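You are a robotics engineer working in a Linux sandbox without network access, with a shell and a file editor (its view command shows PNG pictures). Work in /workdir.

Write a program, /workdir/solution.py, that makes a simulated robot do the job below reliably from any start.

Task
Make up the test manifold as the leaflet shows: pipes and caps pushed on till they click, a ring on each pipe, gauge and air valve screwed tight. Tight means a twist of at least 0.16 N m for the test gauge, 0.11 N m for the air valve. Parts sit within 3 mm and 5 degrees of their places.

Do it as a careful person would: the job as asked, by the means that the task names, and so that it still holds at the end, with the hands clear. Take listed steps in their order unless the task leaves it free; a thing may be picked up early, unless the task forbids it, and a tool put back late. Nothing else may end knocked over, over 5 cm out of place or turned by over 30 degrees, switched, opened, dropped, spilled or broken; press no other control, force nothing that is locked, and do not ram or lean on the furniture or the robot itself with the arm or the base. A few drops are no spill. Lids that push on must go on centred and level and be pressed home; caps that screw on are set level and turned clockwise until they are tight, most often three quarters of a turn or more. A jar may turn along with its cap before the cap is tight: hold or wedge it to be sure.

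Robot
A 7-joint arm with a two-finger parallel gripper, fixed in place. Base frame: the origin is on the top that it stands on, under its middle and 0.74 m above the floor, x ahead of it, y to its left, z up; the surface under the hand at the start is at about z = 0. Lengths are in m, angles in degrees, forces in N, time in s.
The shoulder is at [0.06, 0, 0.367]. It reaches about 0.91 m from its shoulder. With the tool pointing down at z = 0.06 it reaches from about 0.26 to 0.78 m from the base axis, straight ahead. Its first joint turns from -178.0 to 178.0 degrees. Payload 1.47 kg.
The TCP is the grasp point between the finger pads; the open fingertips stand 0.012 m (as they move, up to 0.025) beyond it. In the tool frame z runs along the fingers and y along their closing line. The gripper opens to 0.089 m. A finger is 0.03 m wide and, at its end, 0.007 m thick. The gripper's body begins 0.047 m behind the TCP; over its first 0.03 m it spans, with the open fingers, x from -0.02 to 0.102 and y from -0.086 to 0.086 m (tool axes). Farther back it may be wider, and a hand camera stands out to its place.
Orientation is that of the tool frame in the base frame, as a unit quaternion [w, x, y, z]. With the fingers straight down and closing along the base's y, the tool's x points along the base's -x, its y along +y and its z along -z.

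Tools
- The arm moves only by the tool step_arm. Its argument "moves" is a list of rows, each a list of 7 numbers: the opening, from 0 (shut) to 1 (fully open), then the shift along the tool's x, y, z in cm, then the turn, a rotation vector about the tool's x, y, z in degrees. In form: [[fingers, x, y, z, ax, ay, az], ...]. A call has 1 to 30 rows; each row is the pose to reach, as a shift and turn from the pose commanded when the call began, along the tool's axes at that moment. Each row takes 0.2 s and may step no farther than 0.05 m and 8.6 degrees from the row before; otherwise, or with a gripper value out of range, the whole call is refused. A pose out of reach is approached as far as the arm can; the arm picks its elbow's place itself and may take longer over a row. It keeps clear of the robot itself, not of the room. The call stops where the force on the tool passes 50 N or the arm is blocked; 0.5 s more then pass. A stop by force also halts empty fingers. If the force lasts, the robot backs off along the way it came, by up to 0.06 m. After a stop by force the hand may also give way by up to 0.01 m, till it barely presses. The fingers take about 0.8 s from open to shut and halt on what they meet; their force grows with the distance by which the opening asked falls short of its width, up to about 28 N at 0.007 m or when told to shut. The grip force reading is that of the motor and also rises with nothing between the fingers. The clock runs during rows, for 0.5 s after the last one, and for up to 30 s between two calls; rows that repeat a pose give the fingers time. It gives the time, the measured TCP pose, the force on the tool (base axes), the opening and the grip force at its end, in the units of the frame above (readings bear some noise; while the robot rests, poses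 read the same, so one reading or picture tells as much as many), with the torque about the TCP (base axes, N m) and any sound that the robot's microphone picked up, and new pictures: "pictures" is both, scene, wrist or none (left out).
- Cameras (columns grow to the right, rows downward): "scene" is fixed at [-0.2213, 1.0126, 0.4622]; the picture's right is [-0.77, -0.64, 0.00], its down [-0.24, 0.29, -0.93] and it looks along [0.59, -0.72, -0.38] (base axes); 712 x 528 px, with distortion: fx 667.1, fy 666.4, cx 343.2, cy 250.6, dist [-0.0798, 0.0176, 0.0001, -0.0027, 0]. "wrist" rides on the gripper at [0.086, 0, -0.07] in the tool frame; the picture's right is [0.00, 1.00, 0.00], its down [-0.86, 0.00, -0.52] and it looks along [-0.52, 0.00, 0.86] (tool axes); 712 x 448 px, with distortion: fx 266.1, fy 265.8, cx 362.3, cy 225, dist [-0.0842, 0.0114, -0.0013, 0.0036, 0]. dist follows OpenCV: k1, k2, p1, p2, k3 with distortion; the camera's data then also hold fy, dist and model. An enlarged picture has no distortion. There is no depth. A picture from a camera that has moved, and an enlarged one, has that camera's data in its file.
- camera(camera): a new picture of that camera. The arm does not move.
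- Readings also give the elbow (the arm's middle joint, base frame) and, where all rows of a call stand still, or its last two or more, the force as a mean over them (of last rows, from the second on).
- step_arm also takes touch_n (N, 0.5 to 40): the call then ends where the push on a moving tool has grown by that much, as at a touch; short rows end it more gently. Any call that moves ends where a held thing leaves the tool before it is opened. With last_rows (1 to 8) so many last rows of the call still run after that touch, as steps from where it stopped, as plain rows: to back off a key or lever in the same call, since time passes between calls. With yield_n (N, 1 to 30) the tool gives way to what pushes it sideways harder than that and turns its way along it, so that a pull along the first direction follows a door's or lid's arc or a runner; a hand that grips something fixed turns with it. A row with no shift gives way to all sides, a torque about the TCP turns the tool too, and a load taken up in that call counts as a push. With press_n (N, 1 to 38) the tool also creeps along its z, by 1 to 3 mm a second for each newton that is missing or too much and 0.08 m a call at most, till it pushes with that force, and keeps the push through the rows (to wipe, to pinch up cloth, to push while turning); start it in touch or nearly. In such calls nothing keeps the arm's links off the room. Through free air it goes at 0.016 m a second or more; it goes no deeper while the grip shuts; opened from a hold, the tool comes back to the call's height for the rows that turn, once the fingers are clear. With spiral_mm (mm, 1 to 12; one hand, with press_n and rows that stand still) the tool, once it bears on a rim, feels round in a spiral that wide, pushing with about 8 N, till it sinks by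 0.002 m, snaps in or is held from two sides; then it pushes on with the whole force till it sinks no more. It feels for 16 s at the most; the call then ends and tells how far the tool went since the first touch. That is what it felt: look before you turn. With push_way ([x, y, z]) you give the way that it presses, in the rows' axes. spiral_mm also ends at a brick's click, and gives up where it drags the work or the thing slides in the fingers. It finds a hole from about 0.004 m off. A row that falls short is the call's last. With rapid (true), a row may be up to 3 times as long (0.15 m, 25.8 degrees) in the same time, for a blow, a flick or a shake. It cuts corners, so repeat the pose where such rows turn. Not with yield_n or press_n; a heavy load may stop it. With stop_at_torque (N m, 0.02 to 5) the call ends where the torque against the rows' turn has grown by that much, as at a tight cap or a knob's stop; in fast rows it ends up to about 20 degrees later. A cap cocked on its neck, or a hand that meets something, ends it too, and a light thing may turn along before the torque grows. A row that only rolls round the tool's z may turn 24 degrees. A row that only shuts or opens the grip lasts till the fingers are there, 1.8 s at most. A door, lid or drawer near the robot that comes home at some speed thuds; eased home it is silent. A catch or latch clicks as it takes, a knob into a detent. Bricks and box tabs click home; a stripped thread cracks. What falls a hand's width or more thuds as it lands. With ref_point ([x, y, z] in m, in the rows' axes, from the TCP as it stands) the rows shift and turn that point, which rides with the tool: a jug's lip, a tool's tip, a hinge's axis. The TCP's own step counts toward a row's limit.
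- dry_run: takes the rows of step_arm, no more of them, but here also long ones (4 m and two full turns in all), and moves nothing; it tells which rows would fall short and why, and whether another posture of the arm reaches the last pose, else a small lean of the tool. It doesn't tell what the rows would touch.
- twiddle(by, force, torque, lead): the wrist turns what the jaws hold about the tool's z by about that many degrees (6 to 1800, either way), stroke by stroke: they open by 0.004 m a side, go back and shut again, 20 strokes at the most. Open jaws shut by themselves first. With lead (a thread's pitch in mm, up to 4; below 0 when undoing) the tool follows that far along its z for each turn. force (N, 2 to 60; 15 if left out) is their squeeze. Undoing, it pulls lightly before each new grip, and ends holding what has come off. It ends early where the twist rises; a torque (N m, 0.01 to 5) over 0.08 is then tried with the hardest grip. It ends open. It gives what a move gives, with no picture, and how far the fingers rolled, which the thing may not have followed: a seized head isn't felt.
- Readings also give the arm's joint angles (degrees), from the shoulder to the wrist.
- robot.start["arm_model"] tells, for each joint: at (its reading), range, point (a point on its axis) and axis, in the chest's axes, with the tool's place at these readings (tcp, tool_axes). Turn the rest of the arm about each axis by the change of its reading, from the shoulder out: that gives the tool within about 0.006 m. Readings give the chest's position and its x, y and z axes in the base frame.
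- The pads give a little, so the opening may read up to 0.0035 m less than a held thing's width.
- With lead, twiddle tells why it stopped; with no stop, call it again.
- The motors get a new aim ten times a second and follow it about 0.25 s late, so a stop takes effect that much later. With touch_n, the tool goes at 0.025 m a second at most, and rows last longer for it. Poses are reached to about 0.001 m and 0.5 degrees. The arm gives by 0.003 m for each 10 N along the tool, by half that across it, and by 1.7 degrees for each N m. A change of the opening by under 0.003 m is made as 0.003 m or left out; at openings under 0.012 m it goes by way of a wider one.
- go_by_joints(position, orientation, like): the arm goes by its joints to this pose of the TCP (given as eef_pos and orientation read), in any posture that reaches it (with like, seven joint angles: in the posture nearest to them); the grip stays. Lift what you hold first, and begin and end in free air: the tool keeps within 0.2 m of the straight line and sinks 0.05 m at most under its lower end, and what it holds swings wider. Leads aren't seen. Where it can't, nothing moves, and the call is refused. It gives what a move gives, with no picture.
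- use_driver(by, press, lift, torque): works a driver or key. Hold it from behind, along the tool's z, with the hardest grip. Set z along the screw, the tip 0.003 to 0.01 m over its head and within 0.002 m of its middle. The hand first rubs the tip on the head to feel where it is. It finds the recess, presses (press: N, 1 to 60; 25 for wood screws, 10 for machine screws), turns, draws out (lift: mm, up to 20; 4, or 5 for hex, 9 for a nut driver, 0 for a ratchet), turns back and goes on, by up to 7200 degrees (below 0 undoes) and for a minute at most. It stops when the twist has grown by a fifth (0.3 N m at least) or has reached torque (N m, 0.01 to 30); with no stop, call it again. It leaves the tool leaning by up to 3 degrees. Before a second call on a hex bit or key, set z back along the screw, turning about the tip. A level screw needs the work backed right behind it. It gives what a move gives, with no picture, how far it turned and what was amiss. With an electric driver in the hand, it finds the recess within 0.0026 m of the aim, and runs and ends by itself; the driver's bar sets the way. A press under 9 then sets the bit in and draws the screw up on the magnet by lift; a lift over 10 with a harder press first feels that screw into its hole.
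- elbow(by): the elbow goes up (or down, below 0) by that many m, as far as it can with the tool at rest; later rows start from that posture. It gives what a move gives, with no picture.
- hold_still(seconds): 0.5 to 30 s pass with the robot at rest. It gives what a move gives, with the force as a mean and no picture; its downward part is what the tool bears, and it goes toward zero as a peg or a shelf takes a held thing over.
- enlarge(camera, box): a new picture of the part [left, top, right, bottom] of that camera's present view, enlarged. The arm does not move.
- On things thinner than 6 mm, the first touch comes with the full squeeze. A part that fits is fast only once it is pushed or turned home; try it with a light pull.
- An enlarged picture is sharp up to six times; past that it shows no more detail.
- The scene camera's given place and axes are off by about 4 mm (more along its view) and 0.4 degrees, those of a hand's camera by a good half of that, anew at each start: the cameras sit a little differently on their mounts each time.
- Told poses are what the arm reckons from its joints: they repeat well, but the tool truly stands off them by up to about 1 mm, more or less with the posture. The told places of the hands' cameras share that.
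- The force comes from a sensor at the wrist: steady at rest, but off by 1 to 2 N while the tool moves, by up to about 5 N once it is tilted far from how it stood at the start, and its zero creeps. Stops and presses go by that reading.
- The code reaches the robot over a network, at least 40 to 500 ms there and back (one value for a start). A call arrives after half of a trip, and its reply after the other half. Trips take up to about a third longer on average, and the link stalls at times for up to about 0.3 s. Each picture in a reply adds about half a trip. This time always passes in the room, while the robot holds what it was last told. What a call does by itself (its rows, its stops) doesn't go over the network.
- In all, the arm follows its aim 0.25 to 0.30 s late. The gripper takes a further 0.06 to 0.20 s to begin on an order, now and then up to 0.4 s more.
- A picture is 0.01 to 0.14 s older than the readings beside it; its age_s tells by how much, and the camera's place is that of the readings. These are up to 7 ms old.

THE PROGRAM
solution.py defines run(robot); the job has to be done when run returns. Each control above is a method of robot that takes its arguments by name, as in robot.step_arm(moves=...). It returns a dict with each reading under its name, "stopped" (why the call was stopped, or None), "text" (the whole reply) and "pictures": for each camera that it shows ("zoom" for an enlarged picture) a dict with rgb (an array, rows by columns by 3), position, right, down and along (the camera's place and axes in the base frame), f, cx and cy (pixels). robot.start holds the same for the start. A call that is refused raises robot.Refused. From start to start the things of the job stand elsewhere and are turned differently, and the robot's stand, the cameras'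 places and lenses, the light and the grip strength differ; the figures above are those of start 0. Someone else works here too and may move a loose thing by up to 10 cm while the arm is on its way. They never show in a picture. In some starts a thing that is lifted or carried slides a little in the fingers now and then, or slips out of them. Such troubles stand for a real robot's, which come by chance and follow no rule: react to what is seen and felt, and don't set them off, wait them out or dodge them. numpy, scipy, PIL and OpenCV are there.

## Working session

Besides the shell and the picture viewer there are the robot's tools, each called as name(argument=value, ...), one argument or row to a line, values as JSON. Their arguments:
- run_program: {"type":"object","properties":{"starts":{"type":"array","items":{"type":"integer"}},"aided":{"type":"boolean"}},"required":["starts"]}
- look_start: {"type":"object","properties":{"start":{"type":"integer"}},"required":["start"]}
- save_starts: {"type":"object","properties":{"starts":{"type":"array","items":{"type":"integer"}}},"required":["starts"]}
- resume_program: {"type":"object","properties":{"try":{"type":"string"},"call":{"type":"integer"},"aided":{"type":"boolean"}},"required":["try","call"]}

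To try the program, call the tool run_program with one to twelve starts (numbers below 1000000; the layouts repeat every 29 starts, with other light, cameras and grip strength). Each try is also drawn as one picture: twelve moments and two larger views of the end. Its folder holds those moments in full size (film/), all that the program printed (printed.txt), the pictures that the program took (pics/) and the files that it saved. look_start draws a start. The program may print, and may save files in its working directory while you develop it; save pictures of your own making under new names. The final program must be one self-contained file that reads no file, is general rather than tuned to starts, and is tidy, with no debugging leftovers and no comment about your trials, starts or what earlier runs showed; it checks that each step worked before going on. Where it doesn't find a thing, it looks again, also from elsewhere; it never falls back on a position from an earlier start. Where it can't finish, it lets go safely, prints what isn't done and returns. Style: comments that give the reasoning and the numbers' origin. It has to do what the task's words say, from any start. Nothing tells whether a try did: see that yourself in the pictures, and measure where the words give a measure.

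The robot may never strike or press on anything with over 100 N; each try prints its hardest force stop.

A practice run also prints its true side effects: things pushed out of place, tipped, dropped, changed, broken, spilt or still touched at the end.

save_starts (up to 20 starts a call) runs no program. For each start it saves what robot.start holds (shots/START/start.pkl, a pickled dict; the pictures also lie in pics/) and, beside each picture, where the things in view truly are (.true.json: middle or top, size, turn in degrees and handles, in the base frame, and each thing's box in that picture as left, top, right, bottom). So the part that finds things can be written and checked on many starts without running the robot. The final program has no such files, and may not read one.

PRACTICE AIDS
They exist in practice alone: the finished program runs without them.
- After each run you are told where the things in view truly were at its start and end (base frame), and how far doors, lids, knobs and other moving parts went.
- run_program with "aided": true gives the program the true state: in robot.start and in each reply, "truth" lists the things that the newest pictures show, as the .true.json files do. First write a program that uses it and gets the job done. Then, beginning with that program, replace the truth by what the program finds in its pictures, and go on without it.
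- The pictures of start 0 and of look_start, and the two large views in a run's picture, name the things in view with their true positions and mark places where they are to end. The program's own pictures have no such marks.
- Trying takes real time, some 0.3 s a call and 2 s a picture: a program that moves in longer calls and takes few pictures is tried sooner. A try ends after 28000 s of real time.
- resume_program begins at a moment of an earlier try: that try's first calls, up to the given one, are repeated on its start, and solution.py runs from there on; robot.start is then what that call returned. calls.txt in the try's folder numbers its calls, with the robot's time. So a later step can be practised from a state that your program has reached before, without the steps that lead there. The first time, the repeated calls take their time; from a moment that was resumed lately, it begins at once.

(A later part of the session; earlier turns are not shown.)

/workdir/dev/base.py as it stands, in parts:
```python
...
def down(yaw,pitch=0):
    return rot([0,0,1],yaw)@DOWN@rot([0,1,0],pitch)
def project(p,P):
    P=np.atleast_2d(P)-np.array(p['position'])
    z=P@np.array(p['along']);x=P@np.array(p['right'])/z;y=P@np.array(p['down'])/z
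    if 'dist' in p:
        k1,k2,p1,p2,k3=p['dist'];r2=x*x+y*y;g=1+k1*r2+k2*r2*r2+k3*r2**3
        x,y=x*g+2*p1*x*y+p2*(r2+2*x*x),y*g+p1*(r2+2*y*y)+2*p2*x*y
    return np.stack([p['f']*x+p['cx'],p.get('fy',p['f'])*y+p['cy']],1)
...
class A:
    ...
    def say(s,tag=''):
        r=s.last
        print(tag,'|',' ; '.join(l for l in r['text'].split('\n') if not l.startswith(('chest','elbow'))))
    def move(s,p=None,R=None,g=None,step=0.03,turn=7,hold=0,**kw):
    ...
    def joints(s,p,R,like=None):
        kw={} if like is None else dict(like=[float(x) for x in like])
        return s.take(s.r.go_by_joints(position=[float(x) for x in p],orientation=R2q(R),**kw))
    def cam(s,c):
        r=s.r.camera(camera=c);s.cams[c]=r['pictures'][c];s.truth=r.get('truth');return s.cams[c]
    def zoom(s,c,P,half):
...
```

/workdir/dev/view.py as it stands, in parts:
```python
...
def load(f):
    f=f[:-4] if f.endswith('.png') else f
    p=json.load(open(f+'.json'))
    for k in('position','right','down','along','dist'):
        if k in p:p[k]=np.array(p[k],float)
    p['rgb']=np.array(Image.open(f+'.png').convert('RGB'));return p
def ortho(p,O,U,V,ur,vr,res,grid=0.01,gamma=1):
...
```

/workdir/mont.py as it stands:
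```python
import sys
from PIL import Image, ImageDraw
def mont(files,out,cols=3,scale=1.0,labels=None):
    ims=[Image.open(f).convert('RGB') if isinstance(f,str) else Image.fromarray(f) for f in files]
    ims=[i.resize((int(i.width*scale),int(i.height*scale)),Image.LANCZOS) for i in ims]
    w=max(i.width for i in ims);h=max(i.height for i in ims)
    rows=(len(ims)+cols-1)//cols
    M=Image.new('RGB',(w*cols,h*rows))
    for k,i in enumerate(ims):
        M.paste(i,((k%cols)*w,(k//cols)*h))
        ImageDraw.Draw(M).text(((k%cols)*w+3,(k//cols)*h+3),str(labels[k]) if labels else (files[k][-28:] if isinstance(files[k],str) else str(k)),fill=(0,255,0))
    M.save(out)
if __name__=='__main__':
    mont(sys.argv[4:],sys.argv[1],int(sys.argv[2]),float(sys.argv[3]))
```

View /workdir/tmp/a.png

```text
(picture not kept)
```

```bash
cd /workdir
d=runs/005_start0/pics; python3 mont.py tmp/a.png 3 0.85 $d/0{28,29,30,34,35,36,39,40,41}_zoom.png
```

```text
(no output)
```

View /workdir/tmp/a.png

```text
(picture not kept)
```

```bash
cd /workdir; python3 - <<'E'
import sys; sys.path.insert(0,'dev')
from view import *
from scipy.optimize import least_squares
d='runs/005_start0/pics/'
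cell={'028':(0,0),'029':(605,0),'030':(1210,0),'034':(0,381),'035':(605,381),'036':(1210,381),'039':(0,762),'040':(605,762),'041':(1210,762)}
obs=[('028','b2',345,182),('028','r1',494,329),('029','b2',695,183),('029','b1',973,182),('029','r1',848,334),('029','g',1065,275),('030','b1',1324,182),('030','v',1567,126),('030','g',1410,273),
('034','r2',187,588),('034','b2',404,695),('035','r1',790,597),('035','b2',1043,488),('035','b1',1014,682),('035','g',819,693),('036','g',1404,533),('036','v',1612,603),('036','b1',1642,519),('036','r1',1371,415),
('039','r1',429,908),('039','r2',407,1057),('039','b2',189,990),('040','g',1028,825),('040','b1',792,987),('040','r1',1012,1070),('041','v',1410,944),('041','g',1603,1043)]
names=['r1','r2','b1','b2','g','v']
pics={k:load(d+k+'_zoom') for k in cell}
def corr(p,x):
    C=np.stack([p['right'],p['down'],p['along']],1);C2=C@Rot.from_rotvec(x[3:6]).as_matrix()
    q=dict(p);q.update(position=p['position']+C@x[:3],right=C2[:,0],down=C2[:,1],along=C2[:,2]);return q
def res(x):
    r=[]
    for k,n,u,v in obs:
        i=names.index(n);r+=list(project(corr(pics[k],x),x[6+3*i:9+3*i])[0]-((np.array([u,v])-cell[k]+.5)/.85-.5))
    return np.r_[r,x[:3]/.002,x[3:6]/.004]
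s=least_squares(res,np.r_[np.zeros(6),np.tile([.35,.32,.08],6)])
print(s.x[:3]*1000,np.degrees(s.x[3:6]),np.abs(s.fun).max(),s.fun.std())
for i,n in enumerate(names):
    P=s.x[6+3*i:9+3*i];print(n,(P*1000).round(1),'board',(np.array([-(P[1]-.32),P[0]-.35,P[2]])*1000).round(1))
ims=[]
p=load('runs/003_start0/pics/006_zoom');r=p['right']
P=s.x[6:9];ims.append(ortho(p,[P[0],P[1],0],r,[0,0,-1],(-.03,.03),(-.11,-.04),.00012,.005))
p=load('runs/003_start0/pics/007_zoom')
P=s.x[21:24];ims.append(ortho(p,[P[0],P[1],0],r,[0,0,-1],(-.03,.03),(-.08,-.01),.00012,.005))
p=load('runs/003_start0/pics/008_zoom')
ims.append(ortho(p,[.308,.094,0],r,[0,0,-1],(-.03,.03),(-.05,.02),.00012,.005))
for st in (4,12,7):
    ims.append(ortho(load(f'shots/{st}/pics/000_'+('scene' if st!=7 else 'wrist')),[0,0,.1],[1,0,0],[0,-1,0],(-.3,.2),(-.25,.25),.001,gamma=.5))
mont(ims,'tmp/a.png',3)
E
```

```text
[-0.84257834 -0.06386631 -0.24215144] [0.09465248 0.17297927 0.19543967] 3.0527813607600365 0.7654385744589774
r1 [389.5 295.3  98.1] board [24.7 39.5 98.1]
r2 [389.6 205.3  98. ] board [114.7  39.6  98. ]
b1 [309.8 340.2  98. ] board [-20.2 -40.2  98. ]
b2 [309.9 250.4  97.9] board [ 69.6 -40.1  97.9]
g [389.8 385.1  67.4] board [-65.1  39.8  67.4]
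v [309.8 430.1  67.5] board [-110.1  -40.2   67.5]
```

View /workdir/tmp/a.png

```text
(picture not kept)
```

```bash
cd /workdir
cat > dev/e2.py <<'E'
def tr(a,n):
    print('   TRUTH',[(t['name'],t['centre'],t['yaw'],t['tilt']) for t in (a.truth or []) if n in t['name']])
def run(robot):
    a=A(robot);W=1/0.0888
    R=down(0)
    P=np.array([.367,.571,.09]);T=np.array([.39,.295,0])
    a.joints(P+[0,0,.1],R);a.move(g=.034*W,hold=3)
    a.zoom('wrist',P,.04)
    a.move(P,R);a.say('at');a.move(g=0,hold=3);a.say('grip')
    a.move(P+[0,0,.01],R,step=.005);a.say('pull')
    a.move(P+[0,0,.13],R);a.say('up');a.cam('wrist');tr(a,'red')
    a.move(T+[0,0,.22],R);a.move(T+[0,0,.098+.072+.006],R);a.say('hover');a.zoom('wrist',T+[0,0,.1],.025);a.zoom('scene',T+[0,0,.12],.05);tr(a,'red')
    for k in range(14):
        a.move([T[0],T[1],a.p[2]-.002],R,hold=2);a.say('d')
        if abs(a.last['contact_force'][2])>35:break
    a.zoom('scene',T+[0,0,.12],.05);tr(a,'red')
    a.move(hold=12,press_n=36);a.say('press');a.zoom('scene',T+[0,0,.12],.05);tr(a,'red')
    a.move(g=.04*W,hold=3);a.say('open');a.move(T+[0,0,.25],R);a.zoom('scene',T+[0,0,.12],.05);tr(a,'red')
    # ring
    P=np.array([.191,.346,.0265])
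    a.move(P+[0,0,.22],R);a.move(P+[0,0,.04],R);a.zoom('wrist',P-[0,0,.022],.02);a.move(P,R,touch_n=5);a.say('ring');a.move(g=0,hold=3);a.say('grip')
    a.move(P+[0,0,.22],R);a.zoom('wrist',a.p-[0,0,.022],.02);tr(a,'ring')
    a.move(T+[0,0,.25],R);a.move(T+[0,0,.167+.0265+.005],R);a.say('hover');a.zoom('wrist',T+[0,0,.17],.02);a.zoom('scene',T+[0,0,.16],.04)
    a.move(T+[0,0,.167+.0265-.02],R,touch_n=4);a.say('on');a.zoom('wrist',T+[0,0,.16],.02);tr(a,'ring')
    if a.last['stopped']:
        a.move(hold=5,press_n=6,spiral_mm=3);a.say('spiral')
    a.move([a.p[0],a.p[1],.126],R,touch_n=6);a.say('low');a.zoom('scene',T+[0,0,.12],.05);tr(a,'ring')
    a.move(g=.04*W,hold=3);a.say('open');a.move(T+[0,0,.25],R);a.zoom('scene',T+[0,0,.12],.05);tr(a,'ring')
    # cap
    P=np.array([.361,-.076,.03])
    a.move(P+[0,0,.22],R,g=.05*W);a.move(P+[0,0,.05],R);a.zoom('wrist',P-[0,0,.015],.025);a.move(P,R,touch_n=5);a.say('cap');a.move(g=0,hold=3);a.say('grip')
    a.move(P+[0,0,.22],R);a.zoom('wrist',a.p-[0,0,.016],.025);tr(a,'cap')
    a.move(T+[0,0,.25],R);a.move(T+[0,0,.167+.03+.005],R);a.say('hover');a.zoom('wrist',T+[0,0,.17],.025)
    for k in range(16):
        a.move([T[0],T[1],a.p[2]-.002],R,hold=2);a.say('d')
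        if abs(a.last['contact_force'][2])>35:break
    a.zoom('scene',T+[0,0,.16],.05);tr(a,'cap')
    a.move(hold=12,press_n=36);a.say('press')
    a.move(g=.05*W,hold=3);a.say('open');a.move(T+[0,0,.25],R);a.zoom('scene',T+[0,0,.13],.06);tr(a,'cap')
E
sed -i "s/('chest','elbow')/('chest','elbow','joint')/" dev/base.py
cat dev/base.py dev/e2.py > solution.py
```

```text
(no output)
```

run_program(
  starts=[0],
  aided=true,
)

```text
start 0: the program ran to its end; ended at 104 s after 81 calls; force stops 0; side effects: none; picture: runs/006_start0/film.png
truly, at the start (base frame, m): black crimp ring middle [0.517, 0.611, 0.004], turned -76.0 degrees; black crimp ring middle [0.191, 0.346, 0.004], turned -85.0 degrees; black crimp ring middle [0.36, 0.723, 0.004], turned 36.0 degrees; black crimp ring middle [0.307, 0.584, 0.004], turned -130.0 degrees; blue pipe stub middle [0.367, 0.621, 0.061], turned -89.0 degrees; blue pipe stub middle [0.427, 0.571, 0.061], turned -89.0 degrees; red pipe stub middle [0.367, 0.571, 0.061], turned -89.0 degrees; red pipe stub middle [0.427, 0.621, 0.061], turned -89.0 degrees; push-fit cap middle [0.476, 0.227, 0.014], turned -172.0 degrees; push-fit cap middle [0.308, 0.094, 0.014], turned 158.0 degrees; push-fit cap middle [0.361, -0.076, 0.014], turned 72.0 degrees; push-fit cap middle [0.221, -0.084, 0.014], turned -161.0 degrees; test gauge middle [0.328, 0.011, 0.012], turned -50.0 degrees; gauge block middle [0.42, 0.04, 0.01], turned -90.0 degrees; leaflet middle [0.621, 0.315, 0.133], turned -92.0 degrees; thread tape spool middle [0.65, -0.1, 0.008], turned -90.0 degrees
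truly, at the end (base frame, m): black crimp ring middle [0.517, 0.611, 0.004], turned -76.0 degrees; black crimp ring middle [0.39, 0.295, 0.086], turned -85.0 degrees; black crimp ring middle [0.36, 0.723, 0.004], turned 36.0 degrees; black crimp ring middle [0.307, 0.584, 0.004], turned -130.0 degrees; blue pipe stub middle [0.367, 0.621, 0.061], turned -89.0 degrees; blue pipe stub middle [0.427, 0.571, 0.061], turned -89.0 degrees; red pipe stub middle [0.39, 0.295, 0.125], turned -90.0 degrees; red pipe stub middle [0.427, 0.621, 0.061], turned -89.0 degrees; push-fit cap middle [0.476, 0.227, 0.014], turned -172.0 degrees; push-fit cap middle [0.308, 0.094, 0.014], turned 158.0 degrees; push-fit cap middle [0.39, 0.295, 0.159], turned 74.0 degrees; push-fit cap middle [0.221, -0.084, 0.014], turned -161.0 degrees; test gauge middle [0.328, 0.011, 0.012], turned -50.0 degrees; manifold board middle [0.35, 0.32, 0.041], turned -90.0 degrees; leaflet middle [0.621, 0.315, 0.133], turned -92.0 degrees; gauge block middle [0.42, 0.04, 0.01], turned -90.0 degrees
1.0, 0.0] ; contact_force: [-4.7, 0.6, 3.1] ; mean force: [-4.7, 0.42, 3.21] ; wrist_torque: [0.05, 0.11, 0.0] ; grip_width: 0.024 ; grasp_force: 27.8
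d | time: 91.2 ; eef_pos: [0.3895, 0.295, 0.1798] ; orientation: [-0.001, -0.001, 1.0, 0.001] ; contact_force: [-5.4, 1.4, 3.5] ; mean force: [-5.52, 1.15, 3.53] ; wrist_torque: [0.07, 0.17, 0.01] ; grip_width: 0.024 ; grasp_force: 27.7
d | time: 92.4 ; eef_pos: [0.3895, 0.2952, 0.1786] ; orientation: [-0.001, 0.002, 1.0, -0.002] ; contact_force: [-5.8, 1.2, 5.1] ; mean force: [-5.79, 1.09, 4.75] ; wrist_torque: [0.07, 0.16, 0.01] ; grip_width: 0.024 ; grasp_force: 27.8
d | time: 93.6 ; eef_pos: [0.3893, 0.2952, 0.175] ; orientation: [0.002, -0.001, 1.0, 0.001] ; contact_force: [-8.1, 1.7, 3.3] ; mean force: [-7.9, 1.29, 3.11] ; wrist_torque: [-0.03, 0.04, 0.0] ; grip_width: 0.024 ; grasp_force: 27.7
d | time: 94.8 ; eef_pos: [0.3895, 0.2952, 0.1749] ; orientation: [0.002, -0.001, 1.0, 0.001] ; contact_force: [-8.7, 0.9, 5.4] ; mean force: [-8.64, 0.89, 5.48] ; wrist_torque: [0.0, 0.05, 0.01] ; grip_width: 0.024 ; grasp_force: 27.8
d | time: 95.9 ; eef_pos: [0.39, 0.2953, 0.1747] ; orientation: [-0.003, 0.0, 1.0, -0.001] ; contact_force: [-10.4, 0.2, 9.7] ; mean force: [-10.63, 0.03, 9.72] ; wrist_torque: [0.05, 0.11, 0.01] ; grip_width: 0.024 ; grasp_force: 27.5
d | time: 97.1 ; eef_pos: [0.39, 0.2953, 0.1746] ; orientation: [-0.002, 0.001, 1.0, 0.0] ; contact_force: [-12.8, -1.5, 14.7] ; mean force: [-12.83, -1.63, 14.75] ; wrist_torque: [0.03, 0.28, 0.02] ; grip_width: 0.024 ; grasp_force: 28.0
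   TRUTH [('push-fit cap', [0.476, 0.227, 0.014], -172.0, 0), ('push-fit cap', [0.308, 0.094, 0.014], 158.0, 0), ('push-fit cap', [0.391, 0.295, 0.16], 74.0, 0), ('push-fit cap', [0.221, -0.084, 0.014], -161.0, 0)]
press | time: 100.4 ; eef_pos: [0.398, 0.2951, 0.1316] ; orientation: [0.004, 0.004, 1.0, 0.004] ; contact_force: [-1.3, -2.3, 21.5] ; mean force: [-4.78, -2.69, 20.57] ; wrist_torque: [0.03, 0.24, 0.02] ; grip_width: 0.0224 ; grasp_force: 26.7 ; heard: snap
open | time: 102.6 ; eef_pos: [0.398, 0.295, 0.1316] ; orientation: [0.004, 0.005, 1.0, 0.003] ; contact_force: [0.4, -0.1, -0.1] ; mean force: [0.32, -0.32, 0.12] ; wrist_torque: [0.01, 0.07, 0.01] ; grip_width: 0.0504 ; grasp_force: 0.1
   TRUTH [('push-fit cap', [0.476, 0.227, 0.014], -172.0, 0), ('push-fit cap', [0.308, 0.094, 0.014], 158.0, 0), ('push-fit cap', [0.39, 0.295, 0.159], 74.0, 0), ('push-fit cap', [0.221, -0.084, 0.014], -161.0, 0)]
```

```bash
cd /workdir; cat > short.sh <<'E'
sed -e 's/orientation: [^;]*; //' -e 's/contact_force: [^;]*; mean force/mF/' -e 's/contact_force/F/' -e 's/wrist_torque/T/' -e 's/eef_pos: //' -e 's/grip_width/w/' -e 's/grasp_force/gf/' -e 's/time: //' -e 's/black crimp //g' -e 's/push-fit //g' "$@"
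E
sh short.sh runs/006_start0/printed.txt | cut -c1-230 | head -58; python3 mont.py tmp/a.png 4 0.6 runs/006_start0/pics/*zoom.png
```

```text
at | 6.7 ; [0.3675, 0.5707, 0.091] ; F: [0.0, -0.1, 0.8] ; T: [0.01, 0.0, 0.01] ; w: 0.0344 ; gf: 0.0
grip | 8.5 ; [0.3672, 0.5707, 0.0906] ; mF: [0.25, -0.23, 0.06] ; T: [0.03, 0.05, 0.0] ; w: 0.016 ; gf: 28.0
pull | 9.4 ; [0.3671, 0.5707, 0.1003] ; F: [0.1, -0.4, -0.1] ; T: [0.05, 0.01, 0.0] ; w: 0.016 ; gf: 27.6
up | 10.8 ; [0.3669, 0.5701, 0.219] ; F: [0.1, 0.2, -0.2] ; T: [-0.03, 0.03, -0.01] ; w: 0.016 ; gf: 27.7
   TRUTH [('red pipe stub', [0.367, 0.57, 0.189], -89.0, 1), ('red pipe stub', [0.427, 0.621, 0.061], -89.0, 0)]
hover | 15.6 ; [0.3892, 0.2949, 0.1758] ; F: [0.1, -0.5, 0.3] ; T: [0.07, 0.0, -0.01] ; w: 0.016 ; gf: 28.1
   TRUTH [('red pipe stub', [0.389, 0.295, 0.145], -89.0, 0), ('red pipe stub', [0.427, 0.621, 0.061], -89.0, 0)]
d | 17.0 ; [0.3899, 0.2955, 0.174] ; mF: [0.36, -0.43, 0.22] ; T: [0.07, 0.02, 0.0] ; w: 0.016 ; gf: 28.1
d | 18.2 ; [0.3899, 0.2948, 0.1716] ; mF: [0.25, -0.21, 0.15] ; T: [0.02, 0.06, 0.01] ; w: 0.016 ; gf: 27.8
d | 19.4 ; [0.3901, 0.2948, 0.1697] ; mF: [0.4, -0.48, 0.18] ; T: [0.08, 0.06, 0.0] ; w: 0.016 ; gf: 28.1
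d | 20.6 ; [0.3902, 0.2948, 0.1676] ; mF: [0.04, -0.14, 0.11] ; T: [0.03, 0.01, 0.0] ; w: 0.016 ; gf: 28.1
d | 21.7 ; [0.39, 0.295, 0.1656] ; mF: [0.12, -0.21, 0.31] ; T: [0.1, 0.02, 0.0] ; w: 0.016 ; gf: 28.0
d | 22.9 ; [0.3902, 0.295, 0.164] ; mF: [0.4, -0.22, -0.04] ; T: [0.02, 0.08, 0.0] ; w: 0.016 ; gf: 27.5
d | 24.3 ; [0.3902, 0.295, 0.1618] ; mF: [0.3, -0.25, 0.01] ; T: [0.0, 0.05, 0.01] ; w: 0.016 ; gf: 27.8
d | 25.4 ; [0.3896, 0.2958, 0.1597] ; mF: [0.28, -0.65, 0.02] ; T: [0.03, 0.02, 0.0] ; w: 0.016 ; gf: 28.4
d | 26.6 ; [0.3903, 0.2947, 0.1575] ; mF: [0.38, 0.47, -0.03] ; T: [-0.03, 0.02, 0.0] ; w: 0.016 ; gf: 28.1
d | 27.8 ; [0.3898, 0.295, 0.1557] ; mF: [0.13, -0.21, 0.17] ; T: [0.08, 0.02, 0.0] ; w: 0.016 ; gf: 28.3
d | 28.9 ; [0.39, 0.2954, 0.1555] ; mF: [-0.66, -0.91, 4.13] ; T: [-0.03, 0.14, 0.01] ; w: 0.016 ; gf: 28.0
d | 30.1 ; [0.391, 0.2953, 0.1556] ; mF: [-0.81, -1.88, 7.58] ; T: [0.0, 0.07, 0.0] ; w: 0.016 ; gf: 28.3
d | 31.3 ; [0.3905, 0.2955, 0.1556] ; mF: [-1.67, -2.04, 11.69] ; T: [-0.08, 0.16, 0.01] ; w: 0.016 ; gf: 27.9
d | 32.4 ; [0.3907, 0.2957, 0.1555] ; mF: [-1.32, -2.11, 14.96] ; T: [-0.06, 0.14, 0.0] ; w: 0.016 ; gf: 28.3
   TRUTH [('red pipe stub', [0.391, 0.296, 0.126], -90.0, 0), ('red pipe stub', [0.427, 0.621, 0.061], -89.0, 0)]
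press | 35.7 ; [0.3936, 0.2952, 0.1205] ; mF: [-1.98, -5.54, 24.29] ; T: [-0.1, 0.19, 0.02] ; w: 0.016 ; gf: 27.9 ; heard: snap
   TRUTH [('red pipe stub', [0.39, 0.295, 0.125], -90.0, 0), ('red pipe stub', [0.427, 0.621, 0.061], -89.0, 0)]
open | 38.0 ; [0.3935, 0.295, 0.1206] ; mF: [-0.01, -0.59, 0.51] ; T: [0.03, 0.04, 0.0] ; w: 0.04 ; gf: 0.1
   TRUTH [('red pipe stub', [0.39, 0.295, 0.125], -90.0, 0), ('red pipe stub', [0.427, 0.621, 0.061], -89.0, 0)]
ring | 45.9 ; [0.1905, 0.3457, 0.0265] ; F: [0.5, -0.2, -0.1] ; T: [0.04, 0.09, 0.0] ; w: 0.04 ; gf: 0.1
grip | 47.6 ; [0.1905, 0.3457, 0.0265] ; mF: [0.44, -0.28, 0.14] ; T: [0.04, 0.07, 0.0] ; w: 0.0204 ; gf: 27.8
   TRUTH [('ring', [0.517, 0.611, 0.004], -76.0, 0), ('ring', [0.191, 0.347, 0.225], -85.0, 0), ('ring', [0.36, 0.723, 0.004], 36.0, 0), ('ring', [0.307, 0.584, 0.004], -130.0, 0)]
hover | 53.0 ; [0.3898, 0.2959, 0.1987] ; F: [0.3, -0.5, -0.1] ; T: [0.06, 0.06, 0.0] ; w: 0.0204 ; gf: 27.4
on | 54.8 ; [0.3895, 0.2946, 0.1735] ; F: [0.7, 0.7, -0.1] ; T: [-0.01, 0.06, 0.0] ; w: 0.0204 ; gf: 27.8
   TRUTH [('ring', [0.517, 0.611, 0.004], -76.0, 0), ('ring', [0.39, 0.295, 0.151], -84.0, 0), ('ring', [0.36, 0.723, 0.004], 36.0, 0), ('ring', [0.307, 0.584, 0.004], -130.0, 0)]
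low | 57.3 ; [0.3898, 0.2946, 0.1263] ; F: [0.5, -0.5, -0.2] ; T: [0.07, 0.08, 0.01] ; w: 0.0204 ; gf: 27.7
   TRUTH [('ring', [0.517, 0.611, 0.004], -76.0, 0), ('ring', [0.39, 0.295, 0.104], -84.0, 0), ('ring', [0.36, 0.723, 0.004], 36.0, 0), ('ring', [0.307, 0.584, 0.004], -130.0, 0)]
open | 59.0 ; [0.3897, 0.2945, 0.1263] ; mF: [0.34, -0.49, -0.19] ; T: [0.08, 0.05, 0.01] ; w: 0.0396 ; gf: 0.0
   TRUTH [('ring', [0.517, 0.611, 0.004], -76.0, 0), ('ring', [0.39, 0.295, 0.086], -85.0, 0), ('ring', [0.36, 0.723, 0.004], 36.0, 0), ('ring', [0.307, 0.584, 0.004], -130.0, 0)]
cap | 68.4 ; [0.3603, -0.0761, 0.0296] ; F: [0.3, -0.5, -0.1] ; T: [0.07, 0.05, 0.0] ; w: 0.0504 ; gf: 0.1
grip | 70.2 ; [0.3601, -0.076, 0.0293] ; mF: [0.13, -0.61, 0.03] ; T: [0.03, 0.03, 0.0] ; w: 0.0244 ; gf: 27.8
   TRUTH [('cap', [0.476, 0.227, 0.014], -172.0, 0), ('cap', [0.308, 0.094, 0.014], 158.0, 0), ('cap', [0.362, -0.076, 0.234], 73.0, 1), ('cap', [0.221, -0.084, 0.014], -161.0, 0)]
hover | 78.3 ; [0.3892, 0.2959, 0.2013] ; F: [-0.1, -0.4, 0.0] ; T: [0.04, 0.0, 0.0] ; w: 0.0244 ; gf: 28.0
d | 79.5 ; [0.3901, 0.2948, 0.1991] ; mF: [0.25, -0.2, 0.04] ; T: [0.06, 0.05, 0.01] ; w: 0.0244 ; gf: 27.9
d | 80.7 ; [0.3902, 0.295, 0.1967] ; mF: [0.33, -0.56, 0.12] ; T: [0.09, 0.08, 0.0] ; w: 0.0244 ; gf: 27.7
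d | 81.9 ; [0.39, 0.2951, 0.1955] ; mF: [0.35, -0.57, -0.09] ; T: [0.07, 0.02, 0.0] ; w: 0.0244 ; gf: 28.0
d | 83.0 ; [0.3896, 0.2951, 0.1948] ; mF: [-1.03, -0.73, 2.68] ; T: [0.03, 0.09, 0.0] ; w: 0.0244 ; gf: 28.4
d | 84.2 ; [0.3897, 0.2953, 0.1948] ; mF: [-3.19, -1.48, 6.53] ; T: [0.04, 0.15, 0.0] ; w: 0.0244 ; gf: 28.0
d | 85.4 ; [0.3897, 0.2953, 0.1946] ; mF: [-4.67, -2.92, 11.43] ; T: [-0.09, 0.23, 0.01] ; w: 0.0244 ; gf: 28.0
d | 86.6 ; [0.3901, 0.2954, 0.194] ; mF: [-6.17, -2.76, 14.63] ; T: [-0.04, 0.27, 0.0] ; w: 0.0244 ; gf: 27.9
d | 87.7 ; [0.3897, 0.2951, 0.1861] ; mF: [-2.25, 1.51, 2.3] ; T: [0.05, 0.17, 0.01] ; w: 0.024 ; gf: 27.6
d | 88.9 ; [0.3897, 0.295, 0.1836] ; mF: [-3.41, 1.55, 2.18] ; T: [0.07, 0.12, 0.01] ; w: 0.024 ; gf: 28.3
d | 90.1 ; [0.3895, 0.2952, 0.1821] ; mF: [-4.7, 0.42, 3.21] ; T: [0.05, 0.11, 0.0] ; w: 0.024 ; gf: 27.8
d | 91.2 ; [0.3895, 0.295, 0.1798] ; mF: [-5.52, 1.15, 3.53] ; T: [0.07, 0.17, 0.01] ; w: 0.024 ; gf: 27.7
d | 92.4 ; [0.3895, 0.2952, 0.1786] ; mF: [-5.79, 1.09, 4.75] ; T: [0.07, 0.16, 0.01] ; w: 0.024 ; gf: 27.8
d | 93.6 ; [0.3893, 0.2952, 0.175] ; mF: [-7.9, 1.29, 3.11] ; T: [-0.03, 0.04, 0.0] ; w: 0.024 ; gf: 27.7
d | 94.8 ; [0.3895, 0.2952, 0.1749] ; mF: [-8.64, 0.89, 5.48] ; T: [0.0, 0.05, 0.01] ; w: 0.024 ; gf: 27.8
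d | 95.9 ; [0.39, 0.2953, 0.1747] ; mF: [-10.63, 0.03, 9.72] ; T: [0.05, 0.11, 0.01] ; w: 0.024 ; gf: 27.5
d | 97.1 ; [0.39, 0.2953, 0.1746] ; mF: [-12.83, -1.63, 14.75] ; T: [0.03, 0.28, 0.02] ; w: 0.024 ; gf: 28.0
   TRUTH [('cap', [0.476, 0.227, 0.014], -172.0, 0), ('cap', [0.308, 0.094, 0.014], 158.0, 0), ('cap', [0.391, 0.295, 0.16], 74.0, 0), ('cap', [0.221, -0.084, 0.014], -161.0, 0)]
press | 100.4 ; [0.398, 0.2951, 0.1316] ; mF: [-4.78, -2.69, 20.57] ; T: [0.03, 0.24, 0.02] ; w: 0.0224 ; gf: 26.7 ; heard: snap
```

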